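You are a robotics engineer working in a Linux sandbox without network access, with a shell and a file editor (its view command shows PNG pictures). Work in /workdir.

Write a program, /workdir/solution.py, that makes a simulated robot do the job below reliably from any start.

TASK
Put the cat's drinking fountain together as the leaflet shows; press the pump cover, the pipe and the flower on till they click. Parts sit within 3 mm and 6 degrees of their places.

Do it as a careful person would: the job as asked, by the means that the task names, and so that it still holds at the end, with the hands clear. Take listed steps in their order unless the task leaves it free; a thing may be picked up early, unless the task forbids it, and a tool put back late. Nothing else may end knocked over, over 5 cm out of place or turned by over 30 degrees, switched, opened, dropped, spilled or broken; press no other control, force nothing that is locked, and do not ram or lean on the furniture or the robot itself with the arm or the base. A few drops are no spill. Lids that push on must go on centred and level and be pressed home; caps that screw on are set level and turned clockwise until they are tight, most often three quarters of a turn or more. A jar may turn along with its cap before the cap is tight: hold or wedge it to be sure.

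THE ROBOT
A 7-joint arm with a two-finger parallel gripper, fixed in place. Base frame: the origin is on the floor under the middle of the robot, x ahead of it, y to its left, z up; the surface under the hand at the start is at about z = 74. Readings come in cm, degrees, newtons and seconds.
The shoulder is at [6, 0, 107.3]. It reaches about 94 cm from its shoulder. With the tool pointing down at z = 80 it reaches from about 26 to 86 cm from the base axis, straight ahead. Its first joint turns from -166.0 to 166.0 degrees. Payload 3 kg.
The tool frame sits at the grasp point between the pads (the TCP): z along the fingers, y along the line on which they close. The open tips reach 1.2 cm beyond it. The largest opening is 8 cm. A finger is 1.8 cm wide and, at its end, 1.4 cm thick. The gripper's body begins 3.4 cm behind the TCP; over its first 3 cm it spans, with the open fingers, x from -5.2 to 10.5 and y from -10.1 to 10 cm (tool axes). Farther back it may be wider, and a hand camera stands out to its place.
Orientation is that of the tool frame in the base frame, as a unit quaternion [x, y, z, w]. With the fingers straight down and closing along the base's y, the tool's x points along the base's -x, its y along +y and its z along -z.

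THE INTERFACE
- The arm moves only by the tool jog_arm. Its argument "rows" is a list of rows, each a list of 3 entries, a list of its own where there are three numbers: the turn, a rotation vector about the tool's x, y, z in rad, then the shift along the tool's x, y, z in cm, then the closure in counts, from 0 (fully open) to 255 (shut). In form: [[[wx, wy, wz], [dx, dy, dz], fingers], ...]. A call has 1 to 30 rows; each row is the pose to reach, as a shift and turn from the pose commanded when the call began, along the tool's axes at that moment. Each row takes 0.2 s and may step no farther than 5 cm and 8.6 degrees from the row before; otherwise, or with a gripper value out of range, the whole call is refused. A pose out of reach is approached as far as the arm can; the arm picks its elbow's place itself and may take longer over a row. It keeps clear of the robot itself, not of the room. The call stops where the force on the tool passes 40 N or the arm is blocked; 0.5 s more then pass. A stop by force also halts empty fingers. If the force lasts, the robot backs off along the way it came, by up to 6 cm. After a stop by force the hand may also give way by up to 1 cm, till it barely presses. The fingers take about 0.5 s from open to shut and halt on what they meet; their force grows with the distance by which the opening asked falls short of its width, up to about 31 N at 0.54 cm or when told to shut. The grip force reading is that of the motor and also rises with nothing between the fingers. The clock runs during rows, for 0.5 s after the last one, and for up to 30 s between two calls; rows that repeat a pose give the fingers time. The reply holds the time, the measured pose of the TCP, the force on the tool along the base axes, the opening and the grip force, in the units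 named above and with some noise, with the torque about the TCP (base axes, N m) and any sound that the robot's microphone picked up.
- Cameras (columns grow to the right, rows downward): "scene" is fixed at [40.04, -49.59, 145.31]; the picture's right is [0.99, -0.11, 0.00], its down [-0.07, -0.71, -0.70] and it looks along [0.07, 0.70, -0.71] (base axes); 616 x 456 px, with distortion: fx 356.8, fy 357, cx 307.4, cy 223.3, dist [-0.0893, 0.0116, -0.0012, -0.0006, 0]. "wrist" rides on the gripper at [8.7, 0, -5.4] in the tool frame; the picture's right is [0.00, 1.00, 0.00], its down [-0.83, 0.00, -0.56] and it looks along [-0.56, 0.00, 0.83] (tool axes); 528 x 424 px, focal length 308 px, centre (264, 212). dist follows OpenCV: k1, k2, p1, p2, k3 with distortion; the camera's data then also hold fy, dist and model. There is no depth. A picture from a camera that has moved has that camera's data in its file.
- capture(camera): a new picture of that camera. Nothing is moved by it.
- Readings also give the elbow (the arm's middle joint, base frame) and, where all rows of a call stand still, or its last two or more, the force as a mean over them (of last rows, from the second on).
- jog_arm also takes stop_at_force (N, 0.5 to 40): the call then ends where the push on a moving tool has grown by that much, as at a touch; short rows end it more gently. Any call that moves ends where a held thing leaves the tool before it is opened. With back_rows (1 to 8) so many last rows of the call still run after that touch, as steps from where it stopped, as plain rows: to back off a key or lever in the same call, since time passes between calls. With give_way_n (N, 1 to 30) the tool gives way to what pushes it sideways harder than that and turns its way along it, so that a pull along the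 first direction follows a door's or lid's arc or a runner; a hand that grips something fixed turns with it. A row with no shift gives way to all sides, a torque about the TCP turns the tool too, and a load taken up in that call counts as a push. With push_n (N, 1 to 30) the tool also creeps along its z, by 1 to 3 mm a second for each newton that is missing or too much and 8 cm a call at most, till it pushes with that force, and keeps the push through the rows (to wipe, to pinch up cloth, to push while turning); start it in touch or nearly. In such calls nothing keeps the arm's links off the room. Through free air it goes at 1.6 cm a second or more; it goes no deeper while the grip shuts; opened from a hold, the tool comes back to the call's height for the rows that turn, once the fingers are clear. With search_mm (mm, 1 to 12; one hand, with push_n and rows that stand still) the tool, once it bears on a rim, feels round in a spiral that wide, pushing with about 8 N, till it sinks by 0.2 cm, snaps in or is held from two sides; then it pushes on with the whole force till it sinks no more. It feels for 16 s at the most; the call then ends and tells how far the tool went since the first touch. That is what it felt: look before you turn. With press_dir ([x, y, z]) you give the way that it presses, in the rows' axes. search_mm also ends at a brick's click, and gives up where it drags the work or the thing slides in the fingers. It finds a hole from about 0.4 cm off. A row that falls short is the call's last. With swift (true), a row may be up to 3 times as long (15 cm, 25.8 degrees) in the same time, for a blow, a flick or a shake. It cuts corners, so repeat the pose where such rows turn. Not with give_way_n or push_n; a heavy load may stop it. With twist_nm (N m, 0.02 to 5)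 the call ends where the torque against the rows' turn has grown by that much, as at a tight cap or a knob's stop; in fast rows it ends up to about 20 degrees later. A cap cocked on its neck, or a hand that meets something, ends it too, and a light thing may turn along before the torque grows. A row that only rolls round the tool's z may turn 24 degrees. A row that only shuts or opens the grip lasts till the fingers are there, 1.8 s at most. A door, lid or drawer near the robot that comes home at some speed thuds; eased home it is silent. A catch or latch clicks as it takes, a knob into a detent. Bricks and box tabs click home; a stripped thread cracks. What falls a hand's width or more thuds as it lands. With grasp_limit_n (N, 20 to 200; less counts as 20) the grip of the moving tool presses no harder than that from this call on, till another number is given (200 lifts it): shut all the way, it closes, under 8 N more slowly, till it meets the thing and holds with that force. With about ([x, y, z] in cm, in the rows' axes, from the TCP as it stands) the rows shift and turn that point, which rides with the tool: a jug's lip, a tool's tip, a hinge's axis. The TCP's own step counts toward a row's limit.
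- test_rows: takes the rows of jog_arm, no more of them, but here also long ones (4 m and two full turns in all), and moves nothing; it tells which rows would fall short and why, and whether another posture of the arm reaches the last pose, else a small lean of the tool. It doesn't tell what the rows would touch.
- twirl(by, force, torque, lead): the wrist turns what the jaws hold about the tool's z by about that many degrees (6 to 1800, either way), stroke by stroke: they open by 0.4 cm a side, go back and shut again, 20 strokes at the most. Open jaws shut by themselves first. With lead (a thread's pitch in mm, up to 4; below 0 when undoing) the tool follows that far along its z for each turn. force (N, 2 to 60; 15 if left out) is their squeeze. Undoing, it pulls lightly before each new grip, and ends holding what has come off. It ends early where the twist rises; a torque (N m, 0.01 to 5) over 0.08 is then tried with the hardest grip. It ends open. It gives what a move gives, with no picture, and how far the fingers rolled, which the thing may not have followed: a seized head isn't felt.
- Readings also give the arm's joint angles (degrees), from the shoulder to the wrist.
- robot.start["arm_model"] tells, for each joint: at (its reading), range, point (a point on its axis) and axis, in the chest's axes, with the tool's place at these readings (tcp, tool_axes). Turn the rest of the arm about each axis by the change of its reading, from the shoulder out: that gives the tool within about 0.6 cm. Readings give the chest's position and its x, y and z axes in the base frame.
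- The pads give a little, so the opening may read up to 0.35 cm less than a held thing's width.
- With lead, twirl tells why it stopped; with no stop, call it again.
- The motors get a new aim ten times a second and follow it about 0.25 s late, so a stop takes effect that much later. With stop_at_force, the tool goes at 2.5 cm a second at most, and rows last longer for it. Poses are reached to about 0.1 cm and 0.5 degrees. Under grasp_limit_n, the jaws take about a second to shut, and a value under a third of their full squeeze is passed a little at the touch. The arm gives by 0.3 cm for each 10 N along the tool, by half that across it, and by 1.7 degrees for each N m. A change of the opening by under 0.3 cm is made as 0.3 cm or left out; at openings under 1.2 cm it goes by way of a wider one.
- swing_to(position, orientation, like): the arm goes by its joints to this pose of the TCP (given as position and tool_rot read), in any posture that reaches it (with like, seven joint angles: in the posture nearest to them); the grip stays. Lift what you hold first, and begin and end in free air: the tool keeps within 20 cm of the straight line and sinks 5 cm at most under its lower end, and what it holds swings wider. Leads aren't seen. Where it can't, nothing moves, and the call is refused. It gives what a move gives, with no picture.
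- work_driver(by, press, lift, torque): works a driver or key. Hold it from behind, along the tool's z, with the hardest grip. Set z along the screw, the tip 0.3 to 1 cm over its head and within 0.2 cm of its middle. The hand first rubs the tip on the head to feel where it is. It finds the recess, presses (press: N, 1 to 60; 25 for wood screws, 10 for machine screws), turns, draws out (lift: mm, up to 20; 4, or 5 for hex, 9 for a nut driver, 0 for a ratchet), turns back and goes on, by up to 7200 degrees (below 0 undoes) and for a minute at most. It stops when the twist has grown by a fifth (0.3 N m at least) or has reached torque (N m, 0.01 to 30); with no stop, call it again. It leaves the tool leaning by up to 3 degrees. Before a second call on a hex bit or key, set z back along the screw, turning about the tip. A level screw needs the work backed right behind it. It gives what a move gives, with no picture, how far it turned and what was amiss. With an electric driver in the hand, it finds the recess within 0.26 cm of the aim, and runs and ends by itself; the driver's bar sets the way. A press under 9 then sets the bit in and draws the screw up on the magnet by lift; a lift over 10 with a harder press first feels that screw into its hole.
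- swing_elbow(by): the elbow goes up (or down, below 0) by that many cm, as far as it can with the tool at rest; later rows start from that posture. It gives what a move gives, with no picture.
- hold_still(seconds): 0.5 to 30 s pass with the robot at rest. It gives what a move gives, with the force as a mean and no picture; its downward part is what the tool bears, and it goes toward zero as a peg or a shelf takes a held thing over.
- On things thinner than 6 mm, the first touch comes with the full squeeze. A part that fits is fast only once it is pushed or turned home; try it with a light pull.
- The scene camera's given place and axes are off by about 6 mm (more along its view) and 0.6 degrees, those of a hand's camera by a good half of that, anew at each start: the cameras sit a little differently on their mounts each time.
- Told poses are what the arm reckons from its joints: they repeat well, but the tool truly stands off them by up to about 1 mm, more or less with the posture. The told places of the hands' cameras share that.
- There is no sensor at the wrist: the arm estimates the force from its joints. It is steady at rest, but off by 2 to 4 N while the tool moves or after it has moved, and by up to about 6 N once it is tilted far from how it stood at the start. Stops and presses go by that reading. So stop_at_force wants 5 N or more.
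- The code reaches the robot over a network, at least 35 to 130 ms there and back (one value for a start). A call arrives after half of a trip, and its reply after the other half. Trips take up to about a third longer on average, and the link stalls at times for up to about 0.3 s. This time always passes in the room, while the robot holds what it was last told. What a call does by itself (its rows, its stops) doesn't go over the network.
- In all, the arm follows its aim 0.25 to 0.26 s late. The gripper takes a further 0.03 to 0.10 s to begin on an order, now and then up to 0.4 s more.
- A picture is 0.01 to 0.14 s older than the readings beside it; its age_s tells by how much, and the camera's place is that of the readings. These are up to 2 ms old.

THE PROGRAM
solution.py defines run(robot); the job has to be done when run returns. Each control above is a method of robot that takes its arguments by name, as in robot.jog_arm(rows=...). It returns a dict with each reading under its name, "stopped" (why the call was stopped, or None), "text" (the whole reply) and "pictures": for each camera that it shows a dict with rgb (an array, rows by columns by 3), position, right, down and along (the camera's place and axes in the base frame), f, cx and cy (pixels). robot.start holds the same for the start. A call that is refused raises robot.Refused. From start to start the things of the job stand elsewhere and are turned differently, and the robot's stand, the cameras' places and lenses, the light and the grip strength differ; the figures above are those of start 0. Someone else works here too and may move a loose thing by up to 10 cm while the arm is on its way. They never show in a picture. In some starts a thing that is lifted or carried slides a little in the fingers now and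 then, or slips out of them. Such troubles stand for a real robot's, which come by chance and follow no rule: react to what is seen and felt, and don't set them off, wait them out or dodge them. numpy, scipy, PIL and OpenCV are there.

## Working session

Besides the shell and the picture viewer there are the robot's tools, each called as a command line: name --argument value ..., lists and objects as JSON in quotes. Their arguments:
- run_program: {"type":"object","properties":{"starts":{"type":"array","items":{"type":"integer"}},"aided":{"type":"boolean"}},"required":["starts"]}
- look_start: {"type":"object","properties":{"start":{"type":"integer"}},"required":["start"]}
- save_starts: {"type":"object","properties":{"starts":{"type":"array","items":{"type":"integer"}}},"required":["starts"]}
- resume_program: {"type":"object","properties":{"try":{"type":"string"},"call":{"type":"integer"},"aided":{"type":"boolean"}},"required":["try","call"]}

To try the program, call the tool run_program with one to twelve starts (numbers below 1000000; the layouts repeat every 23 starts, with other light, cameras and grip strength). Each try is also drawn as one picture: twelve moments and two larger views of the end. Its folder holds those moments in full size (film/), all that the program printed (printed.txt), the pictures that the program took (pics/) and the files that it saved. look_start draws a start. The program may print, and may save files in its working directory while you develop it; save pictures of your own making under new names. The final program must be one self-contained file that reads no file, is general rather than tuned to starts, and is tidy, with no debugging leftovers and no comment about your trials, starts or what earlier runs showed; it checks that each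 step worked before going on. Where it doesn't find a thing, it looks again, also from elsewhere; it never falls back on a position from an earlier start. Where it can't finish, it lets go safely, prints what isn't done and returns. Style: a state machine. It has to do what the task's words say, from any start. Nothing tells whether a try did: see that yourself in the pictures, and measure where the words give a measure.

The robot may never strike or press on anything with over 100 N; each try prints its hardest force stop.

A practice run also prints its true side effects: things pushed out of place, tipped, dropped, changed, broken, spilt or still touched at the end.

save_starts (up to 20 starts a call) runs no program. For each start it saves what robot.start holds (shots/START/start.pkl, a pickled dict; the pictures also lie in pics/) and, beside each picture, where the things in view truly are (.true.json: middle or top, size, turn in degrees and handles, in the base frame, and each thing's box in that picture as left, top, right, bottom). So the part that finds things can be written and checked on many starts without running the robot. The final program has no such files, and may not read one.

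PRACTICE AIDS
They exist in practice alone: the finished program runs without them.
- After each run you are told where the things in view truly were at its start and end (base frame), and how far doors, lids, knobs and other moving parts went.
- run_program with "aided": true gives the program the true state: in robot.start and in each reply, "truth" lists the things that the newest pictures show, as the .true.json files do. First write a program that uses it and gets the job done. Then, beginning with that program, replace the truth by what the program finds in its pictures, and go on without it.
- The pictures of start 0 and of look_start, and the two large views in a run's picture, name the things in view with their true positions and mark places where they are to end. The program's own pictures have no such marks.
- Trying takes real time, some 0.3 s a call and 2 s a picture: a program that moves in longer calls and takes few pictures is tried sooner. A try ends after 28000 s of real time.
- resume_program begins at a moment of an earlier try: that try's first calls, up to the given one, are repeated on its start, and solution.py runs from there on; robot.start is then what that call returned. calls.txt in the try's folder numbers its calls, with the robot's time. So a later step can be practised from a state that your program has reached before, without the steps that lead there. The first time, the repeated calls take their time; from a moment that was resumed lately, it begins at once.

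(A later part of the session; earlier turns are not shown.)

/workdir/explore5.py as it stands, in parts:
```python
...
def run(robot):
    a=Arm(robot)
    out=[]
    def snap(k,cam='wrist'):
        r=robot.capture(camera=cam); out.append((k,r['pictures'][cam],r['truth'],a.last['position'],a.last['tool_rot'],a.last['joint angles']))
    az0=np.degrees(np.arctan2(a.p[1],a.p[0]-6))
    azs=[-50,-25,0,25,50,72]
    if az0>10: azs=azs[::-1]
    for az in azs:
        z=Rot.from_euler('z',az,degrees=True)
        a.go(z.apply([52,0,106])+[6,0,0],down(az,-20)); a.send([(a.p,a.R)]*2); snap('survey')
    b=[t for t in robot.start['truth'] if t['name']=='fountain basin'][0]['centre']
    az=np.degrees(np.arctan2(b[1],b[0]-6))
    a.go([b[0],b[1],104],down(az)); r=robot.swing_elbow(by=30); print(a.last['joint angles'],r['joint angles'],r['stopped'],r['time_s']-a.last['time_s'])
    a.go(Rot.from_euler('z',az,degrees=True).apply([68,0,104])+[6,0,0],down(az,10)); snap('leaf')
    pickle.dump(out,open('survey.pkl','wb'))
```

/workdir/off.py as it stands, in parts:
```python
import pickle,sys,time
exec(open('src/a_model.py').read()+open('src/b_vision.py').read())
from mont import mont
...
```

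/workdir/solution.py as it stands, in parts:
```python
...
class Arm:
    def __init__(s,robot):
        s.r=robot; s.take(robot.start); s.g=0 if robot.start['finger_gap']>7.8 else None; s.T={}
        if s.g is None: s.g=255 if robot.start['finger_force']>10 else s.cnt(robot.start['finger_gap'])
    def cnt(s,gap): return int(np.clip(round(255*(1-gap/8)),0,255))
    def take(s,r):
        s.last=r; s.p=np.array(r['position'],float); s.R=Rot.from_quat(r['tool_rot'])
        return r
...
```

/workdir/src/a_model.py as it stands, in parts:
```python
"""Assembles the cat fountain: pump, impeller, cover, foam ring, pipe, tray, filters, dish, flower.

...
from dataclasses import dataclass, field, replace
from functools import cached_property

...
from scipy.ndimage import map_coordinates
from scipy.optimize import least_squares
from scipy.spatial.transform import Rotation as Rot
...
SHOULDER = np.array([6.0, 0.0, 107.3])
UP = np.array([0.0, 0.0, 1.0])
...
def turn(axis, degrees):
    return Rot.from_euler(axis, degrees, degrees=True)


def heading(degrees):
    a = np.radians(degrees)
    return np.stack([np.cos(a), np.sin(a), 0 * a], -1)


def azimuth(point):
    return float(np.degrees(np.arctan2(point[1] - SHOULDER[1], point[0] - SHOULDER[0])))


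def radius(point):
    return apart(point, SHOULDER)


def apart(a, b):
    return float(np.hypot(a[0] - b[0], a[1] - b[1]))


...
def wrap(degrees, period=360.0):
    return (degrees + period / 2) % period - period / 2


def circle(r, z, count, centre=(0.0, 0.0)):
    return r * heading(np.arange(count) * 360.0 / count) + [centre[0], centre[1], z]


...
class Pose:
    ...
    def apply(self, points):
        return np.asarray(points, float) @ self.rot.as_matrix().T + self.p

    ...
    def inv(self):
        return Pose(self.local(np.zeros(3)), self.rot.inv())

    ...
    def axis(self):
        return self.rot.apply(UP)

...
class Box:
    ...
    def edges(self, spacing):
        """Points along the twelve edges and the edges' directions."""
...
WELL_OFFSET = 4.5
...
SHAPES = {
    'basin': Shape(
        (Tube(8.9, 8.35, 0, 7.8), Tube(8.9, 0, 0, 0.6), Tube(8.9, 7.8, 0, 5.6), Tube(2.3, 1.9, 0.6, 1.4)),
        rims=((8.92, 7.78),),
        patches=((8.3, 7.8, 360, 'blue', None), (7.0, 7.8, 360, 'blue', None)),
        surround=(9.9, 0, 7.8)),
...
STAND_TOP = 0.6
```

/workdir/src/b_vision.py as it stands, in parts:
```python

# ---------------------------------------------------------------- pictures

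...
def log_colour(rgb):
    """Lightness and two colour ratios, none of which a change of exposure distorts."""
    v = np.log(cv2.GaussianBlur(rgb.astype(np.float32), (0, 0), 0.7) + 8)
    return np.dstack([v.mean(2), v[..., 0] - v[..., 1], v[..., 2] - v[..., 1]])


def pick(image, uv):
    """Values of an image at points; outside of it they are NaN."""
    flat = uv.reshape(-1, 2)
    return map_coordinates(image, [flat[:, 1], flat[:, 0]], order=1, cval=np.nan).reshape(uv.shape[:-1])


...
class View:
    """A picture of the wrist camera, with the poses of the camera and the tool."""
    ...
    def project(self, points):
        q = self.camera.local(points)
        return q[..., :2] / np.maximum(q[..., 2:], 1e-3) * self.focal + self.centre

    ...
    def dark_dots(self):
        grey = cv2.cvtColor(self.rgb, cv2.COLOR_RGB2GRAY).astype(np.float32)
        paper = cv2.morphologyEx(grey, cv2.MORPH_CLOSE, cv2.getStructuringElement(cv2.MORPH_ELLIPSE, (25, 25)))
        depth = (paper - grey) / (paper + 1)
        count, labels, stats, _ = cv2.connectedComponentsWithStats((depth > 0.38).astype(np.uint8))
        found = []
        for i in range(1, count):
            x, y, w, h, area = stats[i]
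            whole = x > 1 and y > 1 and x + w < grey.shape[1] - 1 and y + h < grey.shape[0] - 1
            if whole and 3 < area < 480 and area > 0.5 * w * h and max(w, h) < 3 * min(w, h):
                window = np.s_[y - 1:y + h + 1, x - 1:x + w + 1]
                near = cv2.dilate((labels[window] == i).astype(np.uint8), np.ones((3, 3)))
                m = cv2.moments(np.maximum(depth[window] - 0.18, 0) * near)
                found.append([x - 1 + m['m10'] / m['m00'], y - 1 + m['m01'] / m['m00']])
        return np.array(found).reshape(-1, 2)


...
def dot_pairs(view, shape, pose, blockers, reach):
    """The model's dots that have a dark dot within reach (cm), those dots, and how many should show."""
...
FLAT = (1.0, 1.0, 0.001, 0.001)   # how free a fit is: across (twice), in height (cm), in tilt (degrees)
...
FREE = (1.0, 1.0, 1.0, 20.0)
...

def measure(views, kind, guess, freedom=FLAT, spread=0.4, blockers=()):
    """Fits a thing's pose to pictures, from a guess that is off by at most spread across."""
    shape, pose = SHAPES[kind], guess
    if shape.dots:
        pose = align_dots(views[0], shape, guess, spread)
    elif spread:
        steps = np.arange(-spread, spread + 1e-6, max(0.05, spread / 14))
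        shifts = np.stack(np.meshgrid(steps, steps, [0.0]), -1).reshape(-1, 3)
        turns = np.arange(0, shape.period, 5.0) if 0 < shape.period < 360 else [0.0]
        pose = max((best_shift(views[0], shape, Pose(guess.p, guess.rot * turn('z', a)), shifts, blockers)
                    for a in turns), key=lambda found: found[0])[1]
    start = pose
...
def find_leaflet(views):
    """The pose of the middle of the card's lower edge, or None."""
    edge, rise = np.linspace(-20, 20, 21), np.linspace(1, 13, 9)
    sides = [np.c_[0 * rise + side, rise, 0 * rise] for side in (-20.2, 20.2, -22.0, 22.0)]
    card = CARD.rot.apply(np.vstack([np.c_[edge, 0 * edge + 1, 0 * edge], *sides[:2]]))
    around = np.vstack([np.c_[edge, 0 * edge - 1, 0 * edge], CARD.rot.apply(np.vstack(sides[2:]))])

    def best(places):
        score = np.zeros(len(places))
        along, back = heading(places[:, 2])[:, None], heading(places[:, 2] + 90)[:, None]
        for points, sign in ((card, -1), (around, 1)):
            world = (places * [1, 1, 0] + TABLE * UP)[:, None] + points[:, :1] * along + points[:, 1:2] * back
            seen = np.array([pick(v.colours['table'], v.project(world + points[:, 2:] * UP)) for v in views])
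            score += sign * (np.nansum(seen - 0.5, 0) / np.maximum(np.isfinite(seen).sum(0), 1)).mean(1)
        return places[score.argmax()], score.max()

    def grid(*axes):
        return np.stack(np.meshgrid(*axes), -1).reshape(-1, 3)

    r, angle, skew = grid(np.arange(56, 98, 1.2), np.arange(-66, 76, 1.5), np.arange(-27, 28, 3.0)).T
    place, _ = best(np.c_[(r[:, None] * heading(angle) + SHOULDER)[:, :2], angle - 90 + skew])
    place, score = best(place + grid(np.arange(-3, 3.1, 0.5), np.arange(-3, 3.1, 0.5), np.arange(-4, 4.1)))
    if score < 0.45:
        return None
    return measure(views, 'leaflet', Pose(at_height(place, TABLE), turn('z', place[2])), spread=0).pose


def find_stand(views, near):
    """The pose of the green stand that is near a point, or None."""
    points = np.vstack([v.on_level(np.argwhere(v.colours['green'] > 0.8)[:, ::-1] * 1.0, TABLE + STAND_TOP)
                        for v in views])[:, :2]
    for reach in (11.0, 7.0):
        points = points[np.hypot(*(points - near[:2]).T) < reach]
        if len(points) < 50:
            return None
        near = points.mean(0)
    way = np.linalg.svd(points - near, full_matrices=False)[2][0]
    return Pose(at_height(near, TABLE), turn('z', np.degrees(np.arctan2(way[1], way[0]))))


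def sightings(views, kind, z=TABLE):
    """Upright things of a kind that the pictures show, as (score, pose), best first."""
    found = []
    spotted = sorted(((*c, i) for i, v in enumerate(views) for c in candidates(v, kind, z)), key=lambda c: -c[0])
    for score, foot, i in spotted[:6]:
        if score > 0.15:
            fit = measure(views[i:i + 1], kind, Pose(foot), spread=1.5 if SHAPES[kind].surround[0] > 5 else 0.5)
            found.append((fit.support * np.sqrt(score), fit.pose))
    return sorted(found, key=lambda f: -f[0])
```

```bash
cd /workdir; python - <<'EOF'
s=open('src/b_vision.py').read()
s=s.replace('''def measure(views, kind, guess, freedom=FLAT, spread=0.4, blockers=()):
    """Fits a thing's pose to pictures, from a guess that is off by at most spread across."""
    shape, pose = SHAPES[kind], guess
''','''def measure(views, shape, guess, freedom=FLAT, spread=0.4, blockers=()):
    """Fits a thing's pose to pictures, from a guess that is off by at most spread across."""
    pose = guess
''')
s=s.replace("measure(views, 'leaflet', Pose","measure(views, SHAPES['leaflet'], Pose")
s=s.replace("""    found = []
    spotted =""","""    shape, found = from_afar(kind), []
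    spotted =""")
s=s.replace("measure(views[i:i + 1], kind, Pose(foot), spread=1.5 if SHAPES[kind].surround[0] > 5 else 0.5)","measure(views[i:i + 1], shape, Pose(foot), spread=1.5 if shape.surround[0] > 5 else 0.5)")
s=s.replace('''def sightings(''','''def from_afar(kind):
    """A thing's shape without the dots, which show only from close by."""
    shape = SHAPES[kind]
    return replace(shape, dots=(), period=0.0) if shape.dots else shape


def sightings(''')
s=s.replace("""                        for v in views])[:, :2]
    for reach""","""                        for v in views])[:, :2]
    points = np.unique(np.round(points / 0.3), axis=0) * 0.3
    for reach""")
open('src/b_vision.py','w').write(s)
s=open('src/a_model.py').read()
s=s.replace("from scipy.optimize import least_squares","from scipy.optimize import least_squares, linear_sum_assignment")
s=s.replace("from functools import cached_property","from enum import Enum, auto\nfrom functools import cached_property, lru_cache")
open('src/a_model.py','w').write(s)
EOF
cat > src/c_arm.py <<'EOF'


# ---------------------------------------------------------------- the arm and its camera

POINTING_DOWN = Rot.from_quat([0, 1, 0, 0])
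TIP = 1.2            # how far the finger tips reach beyond the TCP
OPEN = 8.0
WRIST_REACH = 71.0   # from the shoulder to the middle of the wrist
TURN_RANGE = (-100.0, 190.0)   # of the hand's yaw against the arm's azimuth


class Trouble(Exception):
    """Something did not go as planned; the job looks again and retries."""


class Slipped(Trouble):
    """The held part has left the fingers."""


@dataclass(frozen=True)
class Stance:
    """A pose of the hand: the TCP, the heading away from the camera's side, and the tips' lean that way."""
    p: np.ndarray
    yaw: float
    lean: float = 0.0

    @cached_property
    def pose(self):
        return Pose(self.p, turn('z', self.yaw) * turn('y', -self.lean) * POINTING_DOWN)

    @property
    def polar(self):
        return np.array([radius(self.p), azimuth(self.p), self.p[2], self.yaw - azimuth(self.p), self.lean])

    @staticmethod
    def from_polar(r, angle, z, twist=0.0, lean=0.0):
        return Stance(at_height(SHOULDER + r * heading(angle), z), angle + twist, lean)

    def shifted(self, shift):
        return replace(self, p=self.p + shift)

    def at_height(self, z):
        return replace(self, p=at_height(self.p, z))

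    @property
    def reachable(self):
        flange = self.p - 20.7 * self.pose.axis - SHOULDER
        along = flange @ self.pose.axis
        across = np.linalg.norm(flange - along * self.pose.axis)
        return (np.hypot(along, across - 8.8) <= WRIST_REACH and radius(self.p) > 28
                and TURN_RANGE[0] <= self.yaw - azimuth(self.p) <= TURN_RANGE[1])


def between(a, b, shares):
    return [Stance.from_polar(*(a.polar + s * (b.polar - a.polar))) for s in shares]


def span(a, b):
    """The length of the way between two stances, and how far the hand turns on it."""
    way = np.array([s.p for s in between(a, b, np.linspace(0, 1, 5))])
    return np.linalg.norm(np.diff(way, axis=0), axis=1).sum(), np.hypot(b.yaw - a.yaw, b.lean - a.lean)


class Arm:
    def __init__(self, robot):
        self.robot = robot
        self.reading = robot.start
        self.counts = self.counts_for(self.gap) if robot.start['finger_force'] < 5 else 255
        self.clicks = 0

    @staticmethod
    def counts_for(gap):
        return int(np.clip(round(255 * (1 - gap / OPEN)), 0, 255))

    @property
    def pose(self):
        return Pose(np.array(self.reading['position'], float), Rot.from_quat(self.reading['tool_rot']))

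    @property
    def stance(self):
        pose = self.pose
        side = pose.rot.apply([0.0, 1.0, 0.0])
        yaw = np.degrees(np.arctan2(-side[0], side[1]))
        yaw = azimuth(pose.p) + 45 + wrap(yaw - azimuth(pose.p) - 45)
        return Stance(pose.p, yaw, float(np.degrees(np.arctan2(pose.axis @ heading(yaw), -pose.axis[2]))))

    @property
    def gap(self):
        return self.reading['finger_gap']

    def call(self, control, **arguments):
        try:
            self.reading = getattr(self.robot, control)(**arguments)
        except self.robot.Refused as refusal:
            raise Trouble(f'the arm refused a move: {refusal}') from refusal
        self.clicks += any('snap' in line or 'click' in line
                           for line in self.reading['text'].splitlines() if line.startswith('heard'))
        return self.reading

    def jog(self, poses, **options):
        """Runs through poses; returns why it stopped early, or None."""
        for i in range(0, len(poses), 30):
            base = self.pose.inv()
            steps = [base * pose for pose in poses[i:i + 30]]
            rows = [[s.rot.as_rotvec().tolist(), s.p.tolist(), self.counts] for s in steps]
            stopped = self.call('jog_arm', rows=rows, **options)['stopped']
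            if stopped and 'left the tool' in stopped:
                raise Slipped('the part left the fingers')
            if stopped:
                return stopped
        return None

    def move(self, goal, pace=4.4, **options):
        """Goes to a stance through free air, starting and ending gently."""
        start = self.stance
        length, angle = span(start, goal)
        count = int(np.ceil(1.5 * max(length / pace, angle / 7.8, 0.5)))
        s = np.arange(1, count + 1) / count
        way = between(start, goal, s * s * (3 - 2 * s)) + [goal] * 2
        stopped = self.jog([stance.pose for stance in way], **options)
        if stopped or np.linalg.norm(self.pose.p - goal.p) > 1.0:
            raise Trouble(f'the hand did not get through: {stopped or "out of reach"}')

    def settle(self, goal):
        """Takes out what is left of the way to a stance."""
        for _ in range(3):
            if apart(self.pose.p, goal.p) > 0.025 or abs(self.pose.p[2] - goal.p[2]) > 0.06:
                self.move(goal)

    def lower(self, goal, pace=0.2, force=6.0):
        """Goes slowly to a stance and stops at a touch; returns whether it touched."""
        start = self.stance
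        count = int(np.ceil(np.linalg.norm(goal.p - start.p) / pace)) + 1
        way = between(start, goal, np.arange(1, count + 1) / count) + [goal] * 2
        return self.jog([stance.pose for stance in way], stop_at_force=force) is not None

    def rise(self, height, pace=3.0):
        self.move(self.stance.shifted(height * UP), pace)

    def hold(self, rows, **options):
        return self.call('jog_arm', rows=[[[0, 0, 0], [0, 0, 0], self.counts]] * rows, **options)

    def grip(self, gap):
        self.counts = self.counts_for(gap)
        if self.hold(3)['stopped']:
            self.hold(3)

    def keep_elbow_up(self):
        elbow = np.array(self.reading['elbow']) - SHOULDER
        if abs(elbow @ heading(azimuth(self.pose.p) + 90)) > 5:
            try:
                self.call('swing_elbow', by=30)
            except Trouble:
                pass


class Eye:
    """The wrist camera: takes views and knows how the camera really sits on the hand."""

    def __init__(self, arm):
        self.arm = arm
        self.told_mounts = []
        self.mount = None
        self.correction = Pose(np.zeros(3))
        self.white = self.table_hue = None

    def look(self):
        picture = self.arm.call('capture', camera='wrist')['pictures']['wrist']
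        axes = np.array([picture['right'], picture['down'], picture['along']]).T
        told = Pose(np.array(picture['position'], float), Rot.from_matrix(axes))
        if len(self.told_mounts) < 10:
            self.told_mounts.append(self.arm.pose.inv() * told)
            self.mount = Pose(np.mean([m.p for m in self.told_mounts], 0),
                              Rot.concatenate([m.rot for m in self.told_mounts]).mean())
        return View(np.asarray(picture['rgb']), told * self.correction, picture['f'],
                    np.array([picture['cx'], picture['cy']]) - 0.5, told * self.mount.inv(), self.arm.gap,
                    self.white, self.table_hue)

    def learn_colours(self, views):
        """The fingers are white, and most of what the survey shows is table."""
        colours = [log_colour(v.rgb) for v in views]
        fingers = np.vstack([c[v.fingers] for c, v in zip(colours, views)])
        self.white = np.median(fingers[fingers[:, 0] > np.percentile(fingers[:, 0], 60), 1:], 0)
        hues = np.vstack([c[::4, ::4, 1:].reshape(-1, 2) for c in colours]) - self.white
        self.table_hue = np.median(hues[np.linalg.norm(hues, axis=1) > 0.2], 0)
        for view in views:
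            view.white, view.table_hue = self.white, self.table_hue

    def calibrate(self, views, guess):
        """Fits the camera's seat to the dish's ring of dots, seen from several sides. Returns the dish's pose."""
        shape = SHAPES['dish']
        fits = [measure([v], shape, guess, FREE, spread=2.0) for v in views]
        if min(f.support for f in fits) < 0.4:
            raise Trouble("the dish's dots are not clear")
        dish = Pose(at_height(fits[0].pose.p, guess.p[2]), turn('z', fits[0].pose.yaw))
        sightings = []
        for view, fit in zip(views, fits):
            points, found, _ = dot_pairs(view, shape, fit.pose, (), 0.08)
            notches = round((fit.pose.yaw - dish.yaw) / shape.period)
            sightings.append((view, turn('z', notches * shape.period).apply(points), found))

        def unpack(x):
            return Pose(x[:3], Rot.from_rotvec(x[3:6])), Pose(dish.p + [x[6], x[7], 0], dish.rot * turn('z', x[8]))

        def errors(x):
            change, pose = unpack(x)
            return np.concatenate([(replace(v, camera=v.camera * change).project(pose.apply(points)) - found).ravel()
                                   for v, points, found in sightings])

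        result = least_squares(errors, np.zeros(9), loss='soft_l1', f_scale=0.3, x_scale='jac')
        if np.percentile(np.abs(result.fun), 85) > 1.0:
            raise Trouble('the views of the dish do not agree')
        change, dish = unpack(result.x)
        self.correction = self.correction * change
        return change, dish


# ---------------------------------------------------------------- keeping clear of things

HAND = (Box((-2.3, -10.2, -7.0), (2.3, 10.2, -3.4)), Box((-3.0, -10.2, -10.5), (3.0, 10.2, -7.0)),
        Box((7.0, -1.8, -8.6), (11.0, 1.8, -4.8)), Box((3.0, -0.7, -9.5), (7.0, 0.7, -6.8)),
        Box((-5.3, -2.5, -8.3), (-3.0, 2.5, -4.4)), Box((-6.5, -7.5, -16.0), (6.5, 7.5, -11.0)),
        Box((-5.5, -5.5, -30.0), (5.5, 5.5, -16.0)))


def skin(solids):
    """Points over the edges of solids."""
    return np.vstack([s.edges(1.0)[0] if isinstance(s, Box) else
                      np.vstack([circle(s.outer, z, int(8 + 4 * s.outer)) for z in (s.low, s.high)]) for s in solids])


@lru_cache(maxsize=None)
def hand_points(gap):
    """Points on the hand in the tool frame, and how near the table each may come."""
    sole = np.stack(np.meshgrid([-0.8, 0.8], np.arange(-9.5, 10), [-3.4]), -1).reshape(-1, 3)
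    body = np.vstack([skin(HAND), sole])
    fingers = skin([Box(*np.sort([[-0.9, side * gap / 2, top], [0.9, side * (gap / 2 + thick), tip]], 0))
                    for side in (-1, 1) for thick, top, tip in ((1.4, -1.0, TIP), (2.6, -3.4, -1.6))])
    return np.vstack([body, fingers]), np.r_[np.full(len(body), 0.9), np.full(len(fingers), 0.2)]


def kind_of(name):
    return name.split()[0]


class World:
    """Where the things are believed to be."""

    def __init__(self):
        self.poses = {}

    def blockers(self, *but):
        return [(SHAPES[kind_of(name)].solids, pose) for name, pose in self.poses.items() if name not in but]

    def distance(self, points, *but):
        """From the nearest of these points to the nearest thing, counted up to 5."""
        nearest = 5.0
        low, high = points.min(0), points.max(0)
        for name, pose in self.poses.items():
            size = 35.0 if name == 'leaflet' else 17.0
            if name not in but and np.all(pose.p > low - size) and np.all(pose.p < high + size):
                local = pose.local(points)
                nearest = min(nearest, *(solid.distance(local).min() for solid in SHAPES[kind_of(name)].solids))
        return float(nearest)

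    def clearance(self, stances, gap, *but, load=None):
        """How near the hand, and what it carries, comes to any thing in these stances."""
        points, floor = hand_points(round(gap, 1))
        hand = np.array([s.pose.apply(points) for s in stances])
        if np.any(hand[..., 2] < TABLE + floor):
            return -1.0
        carried = [s.pose.apply(load) for s in stances] if load is not None else []
        return self.distance(np.vstack([*hand, *carried]), *but)
EOF
cat > src/d_job.py <<'EOF'


# ---------------------------------------------------------------- the job

@dataclass(frozen=True)
class Step:
    name: str
    onto: str       # the thing on which it is centred
    seat: float     # the height of its foot over the table when it is home
    entry: float    # the height of its foot when it can first meet something
    tips: float     # how far over its foot the finger tips take it
    width: float    # between the fingers there
    clicks: bool = False
    squeeze: float = 0.0   # the opening asked for; 0 is a full grip

    @property
    def kind(self):
        return kind_of(self.name)

    @property
    def shape(self):
        return SHAPES[self.kind]


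STEPS = (
    Step('pump', 'basin', 0.6, 1.4, 2.3, 3.55),
    Step('impeller', 'pump', 1.6, 3.8, 2.3, 2.05),
    Step('cover', 'pump', 3.4, 4.8, 0.7, 3.6, clicks=True),
    Step('ring', 'cover', 1.4, 6.5, 1.45, 5.45, squeeze=5.3),
    Step('pipe', 'cover', 5.3, 6.5, 4.2, 1.6, clicks=True),
    Step('tray', 'pipe', 5.6, 11.5, 1.3, 2.75),
    Step('filter 1', 'tray', 5.95, 7.8, 0.85, 4.3),
    Step('filter 2', 'tray', 5.95, 7.8, 0.85, 4.3),
    Step('dish', 'pipe', 7.2, 11.5, 1.7, 3.0),
    Step('flower', 'pipe', 10.3, 11.5, 1.75, 2.25, clicks=True),
)
SURVEY_ANGLES = (-50, -25, 0, 25, 50, 72)
CRUISE = 92.0          # the TCP's height on the way
LOWEST_IN_BASIN = 78.55   # lower, the hand would rest on the rim
LOOK_HEIGHT = 10.0
ATTEMPTS = 8


class State(Enum):
    SURVEY = auto()
    CALIBRATE = auto()
    NEXT = auto()
    FIND = auto()
    GRASP = auto()
    SET_DOWN = auto()
    CARRY = auto()
    INSERT = auto()
    CHECK = auto()
    RECOVER = auto()
    FINISH = auto()


class Job:
    def __init__(self, robot):
        self.arm = Arm(robot)
        self.eye = Eye(self.arm)
        self.world = World()
        self.survey_views = []
        self.calibrated = False
        self.placed = []      # names of the parts that are home
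        self.setbacks = 0     # in the present step
        self.grasp = None     # the stance chosen for taking the part
        self.held = None      # the part's pose in the tool frame
        self.seat = None      # the pose in which the part is to end

    @property
    def step(self):
        return STEPS[min(len(self.placed), len(STEPS) - 1)]

    def run(self):
        state = State.SURVEY
        while state is not None:
            try:
                state = getattr(self, 'on_' + state.name.lower())()
            except Trouble as trouble:
                print(f'{self.step.name}: {trouble}')
                self.setbacks += 1
                if state is State.FINISH:
                    break
                state = State.RECOVER if self.setbacks <= ATTEMPTS else State.FINISH
        missing = [step.name for step in STEPS if step.name not in self.placed]
        print('Not done: ' + ', '.join(missing) if missing else 'The fountain is assembled.')

    # ------------------------------------------------------------ getting about

    def travel(self, goal):
        """Goes to a stance over and around the things on the table."""
        start = self.arm.stance
        load = None if self.held is None else self.held.apply(skin(self.step.shape.solids))
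        own = () if self.held is None else (self.step.name,)

        def clearance(route):
            stances = [s for a, b in zip(route, route[1:])
                       for s in between(a, b, np.linspace(0, 1, 2 + int(np.dot(span(a, b), [0.6, 0.12]))))]
            return self.world.clearance(stances, self.arm.gap, *own, load=load)

        def routes():
            if span(start, goal)[0] < 15:
                yield [start, goal]
            for z in (CRUISE, CRUISE + 6):
                ends = [s.at_height(max(z, s.p[2])) for s in (start, goal)]
                yield [start, *ends, goal]
                for r in (68, 58, 48):
                    yield [start, ends[0], *(Stance.from_polar(min(r, e.polar[0]), *e.polar[1:]) for e in ends),
                           ends[1], goal]

        wanted = min(2.5, clearance([start, start]) - 0.3, clearance([goal, goal]) - 0.3)
        best = (-np.inf, None)
        for route in routes():
            best = max(best, (clearance(route), route), key=lambda option: option[0])
            if best[0] >= wanted:
                break
        if best[0] < min(wanted, 0.3):
            raise Trouble('there is no clear way')
        for stance in best[1][1:]:
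            if stance is goal or np.dot(span(self.arm.stance, stance), [1, 0.2]) > 0.5:
                self.arm.move(stance)
        self.arm.keep_elbow_up()

    def roomiest(self, stances, gap, *but, load=None):
        """Of stances in order of preference, the first with ample room, else the one with the most."""
        rooms = [min(1.5, self.world.clearance([s.shifted(h * UP) for h in (0, 2, 5, 9)], gap, *but, load=load))
                 if s.reachable else -1.0 for s in stances]
        if max(rooms) < 0.1:
            raise Trouble('there is no room for the hand')
        return stances[int(np.argmax(rooms))]

    # ------------------------------------------------------------ looking

    def take_stock(self, views, names):
        """Assigns the named things to what the pictures show; returns those that were not found."""
        spots, scores = [], {}
        for kind in {kind_of(name) for name in names}:
            levels = (TABLE + STAND_TOP, TABLE) if kind == 'pipe' else (TABLE,)
            for score, pose in (s for z in levels[:1] for s in sightings(views, kind, z)):
                taken = [p for name, p in self.world.poses.items() if name not in (*names, 'stand', 'leaflet')]
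                if score < 0.15 or any(apart(p.p, pose.p) < 2.5 for p in taken):
                    continue
                spot = next((i for i, p in enumerate(spots) if apart(p, pose.p) < 3.0), len(spots))
                if spot == len(spots):
                    spots.append(pose.p)
                scores.setdefault((kind, spot), (score, pose))
        table = np.array([[scores.get((kind_of(name), i), (0.0,))[0] for i in range(len(spots))] for name in names])
        missing = list(names)
        for row, spot in zip(*linear_sum_assignment(table.reshape(len(names), -1), maximize=True)):
            if table[row, spot] > 0:
                self.world.poses[names[row]] = scores[kind_of(names[row]), spot][1]
                missing.remove(names[row])
        return missing

    def survey(self, names):
        """Looks over the whole table, from a second side if need be, and finds the named things."""
        views = []
        for r, lean, offset in ((52, -20, 0), (58, -12, 12), (40, -25, -12)):
            angles = np.array(SURVEY_ANGLES) + offset
            for angle in angles if azimuth(self.arm.pose.p) < angles.mean() else angles[::-1]:
                self.travel(Stance.from_polar(r, angle, 106.0, lean=lean))
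                views.append(self.eye.look())
            if self.eye.white is None:
                self.eye.learn_colours(views)
            leaflet = find_leaflet(views)
            if leaflet is not None:
                self.world.poses['leaflet'] = leaflet
            missing = self.take_stock(views, names)
            if not missing:
                break
        self.survey_views = views
        return missing

    def look_at_basin(self, ahead=4.0):
        """Measures the basin from above; what is in it moves with it."""
        for _ in range(3):
            basin = self.world.poses['basin']
            yaw = azimuth(basin.p)
            top = max([7.8] + [s.seat + 6.2 for s in STEPS if s.name == 'pipe' and s.name in self.world_in_basin()])
            over = Stance(at_height(basin.p, TABLE + max(14.0, top + 4.0)), yaw)
            self.travel(self.roomiest([over.shifted(d * heading(yaw)) for d in (ahead, ahead / 2, 0)], OPEN))
            view = self.eye.look()
            if self.follow_basin(view):
                return view
            if self.survey(['basin']):
                break
        raise Trouble('the basin is not to be seen')

    def world_in_basin(self):
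        basin = self.world.poses['basin']
        return [name for name, pose in self.world.poses.items() if name != 'basin' and apart(pose.p, basin.p) < 8]

    def follow_basin(self, view):
        basin = self.world.poses['basin']
        fit = measure([view], SHAPES['basin'], basin, spread=1.0, blockers=self.blockers(view, 'basin'))
        if fit.support < 0.45:
            return False
        for name in ['basin', *self.world_in_basin()]:
            pose = self.world.poses[name]
            self.world.poses[name] = Pose(pose.p + fit.pose.p - basin.p, pose.rot)
        return True

    def blockers(self, view, *but):
        held = [] if self.held is None else [(self.step.shape.solids, view.tool * self.held)]
        return self.world.blockers(*but) + held

    def check_hold(self, view):
        """Measures how the part sits in the fingers now."""
        guess = view.tool * self.held
        fit = measure([view], self.step.shape, guess, (0.1, 0.1, 0.1, 3.0), spread=0.3)
        if fit.support < 0.3:
            raise Trouble('the part is not where it was gripped')
        return view.tool.inv() * fit.pose

    # ------------------------------------------------------------ the states

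    def on_survey(self):
        self.arm.grip(OPEN)
        self.arm.keep_elbow_up()
        self.arm.move(self.arm.stance.at_height(max(106.0, self.arm.pose.p[2])))
        missing = self.survey(['basin'] + [step.name for step in STEPS])
        if 'dish' in missing or 'basin' in missing:
            raise Trouble('not found: ' + ', '.join(missing))
        return State.CALIBRATE

    def on_calibrate(self):
        dish, views = self.world.poses['dish'], []
        over = Stance(at_height(dish.p, TABLE + 11.0), azimuth(dish.p))
        high = over.shifted(7 * UP + 5 * heading(over.yaw))
        for options in ([high, over.shifted(7 * UP)], *([replace(over, yaw=over.yaw + t).shifted(h * UP)
                                                         for h in (0, 3, 6)] for t in (-85, 0, 90))):
            self.travel(self.roomiest(options, OPEN))
            views.append(self.eye.look())
        change, dish = self.eye.calibrate(views, dish)
        self.calibrated = True
        for view in self.survey_views:
            view.camera = view.camera * change
        for name, pose in list(self.world.poses.items()):
            view = min(self.survey_views, key=lambda v: abs(azimuth(v.tool.p) - azimuth(pose.p)))
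            views = self.survey_views if name == 'leaflet' else [view]
            fit = measure(views, from_afar(kind_of(name)), pose, spread=0 if name == 'leaflet' else 1.2)
            if fit.support > 0.4:
                self.world.poses[name] = fit.pose
        self.world.poses['dish'] = dish
        if 'pipe' in self.world.poses:
            stand = find_stand(self.survey_views, self.world.poses['pipe'].p)
            if stand is not None:
                self.world.poses['stand'] = stand
        self.look_at_basin()
        return State.NEXT

    def on_next(self):
        self.setbacks = 0
        return State.FIND if len(self.placed) < len(STEPS) else State.FINISH

    def plan_grasp(self):
        """The stance that takes the part with room to spare, upright if possible."""
        step, part = self.step, self.world.poses[self.step.name]
        options = []
        for lean in (0, 8, -8, 15, -15, 21, -21, 26, -28, -36, -45):
            for twist in np.arange(TURN_RANGE[0] + 5, TURN_RANGE[1], 5.0 if lean == 0 else 10.0):
                stance = Stance(part.p + (step.tips + TIP) * UP, azimuth(part.p) + twist, lean)
                if lean:
                    pad = part.p + LEANING_HOLD[step.kind][0] * UP
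                    stance = replace(stance, p=pad - 0.4 * stance.pose.axis)
                if stance.reachable:
                    options.append((1.0 * (lean != 0) + abs(lean) / 60 + abs(twist) / 400, stance))
        best = (np.inf, None)
        for cost, stance in sorted(options, key=lambda option: option[0]):
            if cost >= best[0]:
                break
            way = [stance.shifted(h * UP) for h in (0, 2, 5, LOOK_HEIGHT)]
            room = self.world.clearance(way, self.opening(stance), step.name)
            cost += 1.5 * max(0.0, 1.3 - room) ** 2 + 0.1 * max(0.0, 2.5 - room)
            if room > 0.1 and cost < best[0]:
                best = (cost, stance)
        if best[1] is None:
            raise Trouble('the hand cannot get at the part')
        return best[1]

    def width(self, stance):
        return LEANING_HOLD[self.step.kind][1] if abs(stance.lean) > 2 else self.step.width

    def opening(self, stance):
        return min(OPEN, self.width(stance) + 1.6)

    def on_find(self):
        step = self.step
        for _ in range(4):
            if step.name not in self.world.poses and self.survey([step.name]):
                break
            believed = self.world.poses[step.name]
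            self.grasp = self.plan_grasp()
            self.arm.counts = self.arm.counts_for(OPEN)
            self.travel(self.grasp.shifted(LOOK_HEIGHT * UP))
            view = self.eye.look()
            fit = measure([view], step.shape, believed, spread=1.2, blockers=self.blockers(view, step.name))
            if fit.support < 0.45:
                del self.world.poses[step.name]
                self.take_stock([view], [step.name])
                continue
            self.world.poses[step.name] = fit.pose
            if apart(fit.pose.p, believed.p) < 0.6:
                self.grasp = self.grasp.shifted(fit.pose.p - believed.p)
                return State.GRASP
        raise Trouble('the part is not to be found')

    def on_grasp(self):
        step, arm, grasp = self.step, self.arm, self.grasp
        arm.counts = arm.counts_for(self.opening(grasp))
        arm.move(grasp.shifted(3.5 * UP))
        if arm.lower(grasp, pace=0.5, force=8.0):
            raise Trouble('the fingers met something on the way down')
        arm.settle(grasp)
        view = self.eye.look()
        part = self.world.poses[step.name]
        fit = measure([view], step.shape, part, (0.03, 0.03, 0.1, 0.001), spread=0.2)
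        if fit.support < 0.35:
            raise Trouble('the part is not between the fingers')
        held = view.tool.inv() * fit.pose
        if step.squeeze:
            arm.grip(step.squeeze + 0.5)
        arm.grip(step.squeeze)
        if not -0.5 < arm.gap - self.width(grasp) < 0.3:
            raise Trouble(f'the fingers closed to {arm.gap:.1f} cm')
        self.held = Pose(held.p * [1, 0, 1], held.rot)
        del self.world.poses[step.name]
        arm.rise(2.5, pace=1.0)
        self.held = self.check_hold(self.eye.look())
        return State.SET_DOWN if grasp.lean else State.CARRY

    def free_spot(self):
        """A stance that stands the held part on a bare stretch of table within easy reach."""
        now, size = self.arm.stance, self.step.shape.surround[0]
        foot = (now.pose * self.held).p
        spots = [SHOULDER + r * heading(a) for r in np.arange(40, 74, 2.0) for a in np.arange(-56, 73, 2.0)]
        for spot in sorted((at_height(s, TABLE) for s in spots), key=lambda s: apart(s, foot)):
            if self.world.distance(circle(size, 0.5, 16) + spot) < 4.0 or self.world.distance(spot[None]) < 4.0:
                continue
            rim = np.vstack([circle(size + 2.5, 0, 12), circle(size / 2, 0, 6)]) + spot
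            wood = [pick(v.colours['table'], v.project(rim)) for v in self.survey_views]
            if np.nan_to_num(wood).max(0).min() < 0.5:
                continue
            stance = self.stance_for(spot, now.yaw - azimuth(foot) + azimuth(spot), now.lean)
            way = [stance.shifted(h * UP) for h in (0.3, 3, 8)]
            if stance.reachable and self.world.clearance(way, OPEN) > 2.0:
                return stance
        raise Trouble('there is no free place on the table')

    def stance_for(self, foot, yaw, lean=0.0):
        """The stance that puts the held part's foot at a point."""
        return Stance(foot - Stance(foot, yaw, lean).pose.rot.apply(self.held.p), yaw, lean)

    def let_go(self, gap):
        self.world.poses[self.step.name] = self.arm.pose * self.held
        self.held = None
        self.arm.grip(gap)

    def on_set_down(self):
        stance = self.free_spot()
        self.travel(stance.shifted(3.0 * UP))
        self.arm.move(stance.shifted(0.7 * UP))
        self.arm.lower(stance.shifted(-0.12 * UP), pace=0.12)
        self.let_go(self.opening(stance))
        part = self.world.poses[self.step.name]
        self.world.poses[self.step.name] = Pose(at_height(part.p, TABLE))
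        self.arm.rise(5.0)
        return State.FIND

    def seat_and_yaws(self):
        """Where the part's foot is to end, and the hand's yaws that suit that place."""
        step = self.step
        base = self.world.poses[step.onto]
        ahead = azimuth(base.p)
        if step.kind != 'filter':
            return at_height(base.p, TABLE + step.seat), [ahead + t for t in (0, 20, -20, 45, -45, 90, -90)]
        wells = [base.apply([side * WELL_OFFSET, 0, 0]) for side in (1, -1)]
        filled = [self.world.poses[name].p for name in self.placed if kind_of(name) == 'filter']
        well = max(wells, key=lambda w: min([apart(w, p) for p in filled], default=radius(w)))
        twist = wrap(base.yaw - ahead, 180)
        return at_height(well, TABLE + step.seat), [ahead + twist, ahead + twist + 180]

    def on_carry(self):
        step = self.step
        foot, yaws = self.seat_and_yaws()
        hover = at_height(foot, TABLE + max(step.entry, 7.8) + 2.0)
        stance = self.roomiest([self.stance_for(hover, yaw) for yaw in yaws], self.arm.gap)
        if step.kind in ('tray', 'dish'):
            stance = stance.shifted(3.0 * heading(stance.yaw))
        self.travel(stance)
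        view = self.eye.look()
        self.held = self.check_hold(view)
        if not self.follow_basin(view):
            raise Trouble('the basin has been moved')
        self.seat = self.stance_for(self.seat_and_yaws()[0], stance.yaw)
        return State.INSERT

    def on_insert(self):
        step, arm, seat = self.step, self.arm, self.seat
        entry = seat.shifted((step.entry - step.seat + 0.4) * UP)
        arm.move(seat.at_height(arm.pose.p[2]))
        arm.move(entry)
        arm.settle(entry)
        bottom = seat.at_height(max(seat.p[2] - 0.2, LOWEST_IN_BASIN))
        arm.lower(bottom)
        short = arm.pose.p[2] - max(seat.p[2], LOWEST_IN_BASIN)
        if step.kind != 'ring' and short > 0.35:
            arm.hold(3, push_n=9, search_mm=4)
            arm.lower(arm.stance.at_height(bottom.p[2]))
            if arm.pose.p[2] - max(seat.p[2], LOWEST_IN_BASIN) > 0.35:
                arm.move(entry)
                raise Trouble('the part does not go in')
        if step.clicks:
            clicks = arm.clicks
            for push in (20, 26, 30):
                if arm.clicks == clicks:
                    arm.hold(10, push_n=push)
            if arm.clicks == clicks:
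                raise Trouble('no click')
        self.let_go(min(OPEN, step.width + 1.0))
        arm.rise(4.0, pace=2.0)
        arm.counts = arm.counts_for(OPEN)
        return State.CHECK

    def on_check(self):
        step = self.step
        foot = self.seat_and_yaws()[0]
        home = Pose(foot, turn('z', self.world.poses[step.name].yaw))
        self.world.poses[step.name] = home
        view = self.look_at_basin()
        home = self.world.poses[step.name]
        fit = measure([view], step.shape, home, spread=0.4, blockers=self.blockers(view, step.name))
        if fit.support < 0.3 or apart(fit.pose.p, home.p) > 0.3:
            raise Trouble('the part is not in its place')
        self.world.poses[step.name] = fit.pose
        self.placed.append(step.name)
        return State.NEXT

    def on_recover(self):
        return State.FINISH

    def on_finish(self):
        self.arm.rise(max(0.0, 98.0 - self.arm.pose.p[2]))
        return None


LEANING_HOLD = {'pump': (1.9, 3.55), 'impeller': (2.7, 2.05), 'cover': (1.4, 3.6), 'ring': (1.5, 5.45),
                'pipe': (4.8, 1.6), 'tray': (2.3, 2.75), 'filter': (1.35, 4.3), 'dish': (2.7, 3.0),
                'flower': (1.5, 4.7)}


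def run(robot):
    Job(robot).run()
EOF
cat > src/z_dev.py <<'EOF'


# ======================= development harness (not part of the final program)
import pickle, time, traceback, sys
np.set_printoptions(precision=2, suppress=True, linewidth=200)
LOG = []
_KIND = {'spout': 'flower'}
class _Spy:
    def __init__(s, robot):
        s.r = robot; s.start = robot.start; s.Refused = robot.Refused; s.n = 0; s.truth = robot.start.get('truth', [])
    def __getattr__(s, name):
        f = getattr(s.r, name)
        def g(**kw):
            r = f(**kw); s.n += 1
            if name == 'capture': s.truth = r.get('truth', []); s.pic = s.n
            skip = ('time_s','position','tool_rot','ft_force','torque','finger_gap','finger_force','joint angles','elbow','chest position','chest axes',"joints allow a turn about the tool's z of",'mean force','truth')
            ex = [l[:150] for l in r['text'].split('\n') if l.split(':')[0] not in skip and name != 'capture']
            opts = {k: v for k, v in kw.items() if k != 'rows'}
            if ex or r['stopped'] or (name == 'jog_arm' and opts):
                print(f"    #{s.n} t{r['time_s']:.0f} {opts} {r['position']} F{r['ft_force']} gap {r['finger_gap']} {r['finger_force']} {ex}")
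            return r
        return g
_measure = measure
def measure(views, shape, guess, freedom=FLAT, spread=0.4, blockers=()):
    fit = _measure(views, shape, guess, freedom, spread, blockers)
    who = sys._getframe(1).f_code.co_name
    if who in ('sightings', 'find_leaflet', 'calibrate', 'on_calibrate'): return fit
    k = next((k for k, v in SHAPES.items() if v.solids is shape.solids), '?')
    T = [t for t in getattr(views[0], 'truth', []) if _KIND.get(t['name'].split()[-1], t['name'].split()[-1]) == k]
    tx = ''
    if T:
        t = min(T, key=lambda t: apart(t['centre'], fit.pose.p))
        h = max(getattr(s, 'high') if isinstance(s, Tube) else s.high[2] for s in shape.solids)
        tx = f"err {fit.pose.apply(h / 2 * UP) - t['centre']} ttilt {t['tilt']}"
    loc = views[0].tool.inv() * fit.pose
    print(f"  [{views[0].n}] {who} {k} sup {fit.support:.2f} d {fit.pose.p - guess.p} tilt {fit.pose.tilt:.1f} tool {loc.p} {tx}")
    LOG.append(('fit', who, k, views[0].n, (guess.p, guess.rot.as_quat()), (fit.pose.p, fit.pose.rot.as_quat()), fit.support))
    return fit
_look = Eye.look
def look(self):
    v = _look(self); spy = self.arm.robot; v.truth = spy.truth; v.n = spy.n
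    job = JOB[0]
    LOG.append(('view', v.n, dict(rgb=v.rgb, cam=(v.camera.p, v.camera.rot.as_quat()), tool=(v.tool.p, v.tool.rot.as_quat()), f=v.focal, c=v.centre, gap=v.gap, white=v.white, hue=v.table_hue, truth=v.truth,
        world={k: (p.p, p.rot.as_quat()) for k, p in job.world.poses.items()}, held=None if job.held is None else (job.held.p, job.held.rot.as_quat()), step=job.step.name, state=STATE[0])))
    return v
Eye.look = look
JOB = [None]; STATE = [None]
def _wrap(name):
    f = getattr(Job, name)
    def g(self):
        STATE[0] = name
        a = self.arm
        print(f"{name} {self.step.name} #{a.robot.n} t{a.reading['time_s']:.0f} cpu{time.process_time():.0f}" + (f" grasp {self.grasp.polar}" if name == 'on_grasp' else ''))
        LOG.append(('state', name, a.robot.n, _snapshot(self)))
        return f(self)
    setattr(Job, name, g)
def _pack(p): return None if p is None else (p.p, p.rot.as_quat())
def _snapshot(j):
    return dict(world={k: _pack(p) for k, p in j.world.poses.items()}, held=_pack(j.held), placed=list(j.placed), mount=_pack(j.eye.mount), corr=_pack(j.eye.correction), white=j.eye.white, hue=j.eye.table_hue, counts=j.arm.counts)
for _n in [n for n in vars(Job) if n.startswith('on_')]: _wrap(_n)
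def run(robot):
    JOB[0] = job = Job(_Spy(robot))
    try:
        job.run()
    except Exception:
        traceback.print_exc(file=sys.stdout)
    finally:
        print('corr', job.eye.correction.p, np.degrees(job.eye.correction.rot.as_rotvec()), 'white', job.eye.white, job.eye.table_hue)
        for e in LOG:
            if e[0] == 'view': e[2]['rgb'] = cv2.imencode('.png', e[2]['rgb'])[1]
        pickle.dump(LOG, open('log.pkl', 'wb'))
        print('.\n' * 60 + 'END', job.placed[-1:] , 'calls', job.arm.robot.n, 't', job.arm.reading['time_s'])
EOF
cat > build.sh <<'EOF'
#!/bin/bash
cd /workdir
if [ "$1" = final ]; then cat src/a_model.py src/b_vision.py src/c_arm.py src/d_job.py > solution.py
else cat src/a_model.py src/b_vision.py src/c_arm.py src/d_job.py src/z_dev.py $1 > solution.py; fi
python -c "import solution" && wc -l solution.py
EOF
chmod +x build.sh; ./build.sh
```

```text
1390 solution.py
```

run_program --starts '[5]' --aided true

```text
start 5: the program crashed; ended at 7 s after 5 calls; force stops 0; side effects: none; picture: runs/017_start5/film.png
truly, at the start (base frame, cm): fountain basin middle [58.3, -19.2, 77.9], turned -100.0 degrees; fountain pump middle [55.8, 23.1, 75.6], turned 155.0 degrees; pump impeller middle [45.3, 13.5, 75.6], turned 16.0 degrees; foam ring middle [76.1, -8.7, 75.1], turned -171.0 degrees; filter tray middle [50.9, -44.4, 75.0], turned -171.0 degrees; carbon filter middle [67.2, -60.9, 74.7], turned -53.0 degrees; carbon filter middle [49.6, -65.0, 74.7], turned 45.0 degrees; drinking dish middle [62.6, 3.4, 75.4], turned -104.0 degrees; pump cover middle [68.2, -46.0, 75.5], turned 153.0 degrees; riser pipe middle [82.5, 15.7, 77.7], turned -130.0 degrees; flower spout middle [67.1, -39.1, 75.2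], turned 178.0 degrees
truly, at the end (base frame, cm): fountain basin middle [58.3, -19.2, 77.9], turned -100.0 degrees; fountain pump middle [55.8, 23.1, 75.6], turned 155.0 degrees; pump impeller middle [45.3, 13.5, 75.6], turned 16.0 degrees; foam ring middle [76.1, -8.7, 75.1], turned -171.0 degrees; filter tray middle [50.9, -44.4, 75.0], turned -171.0 degrees; carbon filter middle [67.2, -60.9, 74.7], turned -53.0 degrees; carbon filter middle [49.6, -65.0, 74.7], turned 45.0 degrees; drinking dish middle [62.6, 3.4, 75.4], turned -104.0 degrees; pump cover middle [68.2, -46.0, 75.5], turned 153.0 degrees; riser pipe middle [82.5, 15.7, 77.7], turned -130.0 degrees; flower spout middle [67.1, -39.1, 75.2], turned 178.0 degrees
on_survey pump #0 t0 cpu1
Traceback (most recent call last):
  File "solution.py", line 1382, in run
    job.run()
    ~~~~~~~^^
  File "solution.py", line 943, in run
    state = getattr(self, 'on_' + state.name.lower())()
  File "solution.py", line 1373, in g
    return f(self)
  File "solution.py", line 1086, in on_survey
    missing = self.survey(['basin'] + [step.name for step in STEPS])
  File "solution.py", line 1027, in survey
    views.append(self.eye.look())
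                 ~~~~~~~~~~~~~^^
  File "solution.py", line 1359, in look
    v = _look(self); spy = self.arm.robot; v.truth = spy.truth; v.n = spy.n
  File "solution.py", line 763, in look
    self.told_mounts.append(self.arm.pose.inv() * told)
                            ^^^^^^^^^^^^^
  File "solution.py", line 668, in pose
    return Pose(np.array(self.reading['position'], float), Rot.from_quat(self.reading['tool_rot']))
                         ~~~~~~~~~~~~^^^^^^^^^^^^
KeyError: 'position'
corr [0. 0. 0.] [0. 0. 0.] white None None
Traceback (most recent call last):
  File "solution.py", line 1390, in run
    print('.\n' * 60 + 'END', job.placed[-1:] , 'calls', job.arm.robot.n, 't', job.arm.reading['time_s'])
                                                                               ~~~~~~~~~~~~~~~^^^^^^^^^^
KeyError: 'time_s'
```

```bash
cd /workdir; python - <<'EOF'
s=open('src/c_arm.py').read()
s=s.replace("            self.reading = getattr(self.robot, control)(**arguments)\n","            self.reading = {**self.reading, **getattr(self.robot, control)(**arguments)}\n")
open('src/c_arm.py','w').write(s)
EOF
./build.sh
```

```text
1390 solution.py
```

run_program --starts '[5]' --aided true

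```text
start 5: the program ran to its end; ended at 203 s after 128 calls; force stops 0; side effects: fo foam is still touched; picture: runs/018_start5/film.png
truly, at the start (base frame, cm): fountain basin middle [58.3, -19.2, 77.9], turned -100.0 degrees; fountain pump middle [55.8, 23.1, 75.6], turned 155.0 degrees; pump impeller middle [45.3, 13.5, 75.6], turned 16.0 degrees; foam ring middle [76.1, -8.7, 75.1], turned -171.0 degrees; filter tray middle [50.9, -44.4, 75.0], turned -171.0 degrees; carbon filter middle [67.2, -60.9, 74.7], turned -53.0 degrees; carbon filter middle [49.6, -65.0, 74.7], turned 45.0 degrees; drinking dish middle [62.6, 3.4, 75.4], turned -104.0 degrees; pump cover middle [68.2, -46.0, 75.5], turned 153.0 degrees; riser pipe middle [82.5, 15.7, 77.7], turned -130.0 degrees; flower spout middle [67.1, -39.1, 75.2], turned 178.0 degrees
truly, at the end (base frame, cm): fountain basin middle [58.3, -19.2, 77.9], turned -100.0 degrees; fountain pump middle [58.4, -19.3, 76.2], turned 110.0 degrees; foam ring middle [76.1, -8.8, 96.4], turned -171.0 degrees; filter tray middle [50.9, -44.4, 75.0], turned -171.0 degrees; carbon filter middle [67.2, -60.9, 74.7], turned -53.0 degrees; carbon filter middle [49.6, -65.0, 74.7], turned 45.0 degrees; drinking dish middle [62.6, 3.4, 75.4], turned -104.0 degrees; pump cover middle [58.4, -19.3, 79.0], turned 179.0 degrees; riser pipe middle [82.5, 15.7, 77.7], turned -130.0 degrees; flower spout middle [67.1, -39.1, 75.2], turned 178.0 degrees; leaflet middle [91.5, -21.2, 87.3], turned -92.0 degrees; drying stand middle [79.8, 17.9, 75.1], turned 140.0 degrees
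 cover #86 t142 cpu14
on_find cover #86 t142 cpu14
  [90] on_find cover sup 0.93 d [-0.    0.11 -0.  ] tilt 0.0 tool [ 0.23  0.05 11.88] err [0.05 0.04 0.05] ttilt 0
on_grasp cover #90 t149 cpu14 grasp [ 77.38 -36.44  75.9  -10.06   0.  ]
    #92 t153 {'stop_at_force': 8.0} [68.29, -45.94, 75.92] F[0.3, 0.2, 2.8] gap 5.21 0.0 []
  [96] on_grasp cover sup 0.68 d [-0.01  0.01 -0.02] tilt 0.0 tool [ 0.06 -0.04  1.95] err [0.04 0.05 0.03] ttilt 0
  [99] check_hold cover sup 0.87 d [ 0.04 -0.07 -0.09] tilt 1.4 tool [-0.02 -0.03  2.04] err [ 0.07 -0.1  -0.11] ttilt 0
on_carry cover #99 t160 cpu14
  [103] check_hold cover sup 0.81 d [-0.03  0.01  0.03] tilt 0.8 tool [ 0.01 -0.02  2.01] err [ 0.02 -0.02 -0.01] ttilt 1
  [103] follow_basin basin sup 0.95 d [-0.04  0.02 -0.  ] tilt 0.0 tool [ 0.01  0.03 11.85] err [-0.07 -0.   -0.  ] ttilt 0
on_insert cover #103 t166 cpu14
    #109 t176 {'stop_at_force': 6.0} [58.3, -19.21, 79.49] F[-0.7, 0.3, 2.9] gap 3.5 34.1 ["stopped in row 13: the force on the tool changed by as much as was asked; the commanded pose now lies on the row's line, as far along as the tool got"]
    #110 t178 {'push_n': 20} [58.43, -19.26, 79.36] F[-4.2, 1.8, 19.7] gap 3.5 34.2 ['heard: snap']
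on_check cover #112 t182 cpu14
  [114] follow_basin basin sup 0.96 d [ 0.05 -0.01 -0.  ] tilt 0.0 tool [ 3.93 -0.06 14.02] err [-0.01 -0.01 -0.  ] ttilt 0
  [114] on_check cover sup 0.94 d [ 0.08  0.01 -0.  ] tilt 0.0 tool [ 3.85 -0.07 10.62] err [-0.04  0.04 -0.05] ttilt 0
on_next ring #114 t183 cpu14
on_find ring #114 t183 cpu14
  [118] on_find ring sup 0.81 d [-0.03  0.06  0.  ] tilt 0.0 tool [ 0.07 -0.   12.69] err [-0.01 -0.03  0.  ] ttilt 0
on_grasp ring #118 t188 cpu15 grasp [70.63 -7.1  76.65 -0.05  0.  ]
    #120 t193 {'stop_at_force': 8.0} [76.07, -8.75, 76.61] F[-0.4, -0.8, 2.9] gap 7.1 0.1 []
  [124] on_grasp ring sup 0.57 d [-0.14  0.06  0.02] tilt 0.0 tool [0.14 0.07 2.62] err [-0.15  0.03  0.02] ttilt 0
    #127 t200 {} [76.11, -8.77, 79.08] F[-0.4, 0.8, 0.2] gap 5.32 0.6 ['stopped in row 5: the held thing left the tool; the commanded pose is now the measured one']
ring: the part left the fingers
on_recover ring #127 t200 cpu15
on_finish ring #127 t200 cpu15
Not done: ring, pipe, tray, filter 1, filter 2, dish, flower
corr [ 0.3  -0.17 -0.93] [-0.17  0.01 -0.02] white [-0.   -0.03] [ 0.3  -0.39]
.
.
.
.
.
.
.
.
.
.
.
.
.
.
.
.
.
.
.
.
.
.
.
.
.
.
.
.
.
.
.
.
.
.
.
.
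.
.
.
.
.
.
.
.
.
.
.
.
.
.
.
.
.
.
.
.
.
.
.
.
END ['cover'] calls 128 t 202.9
```

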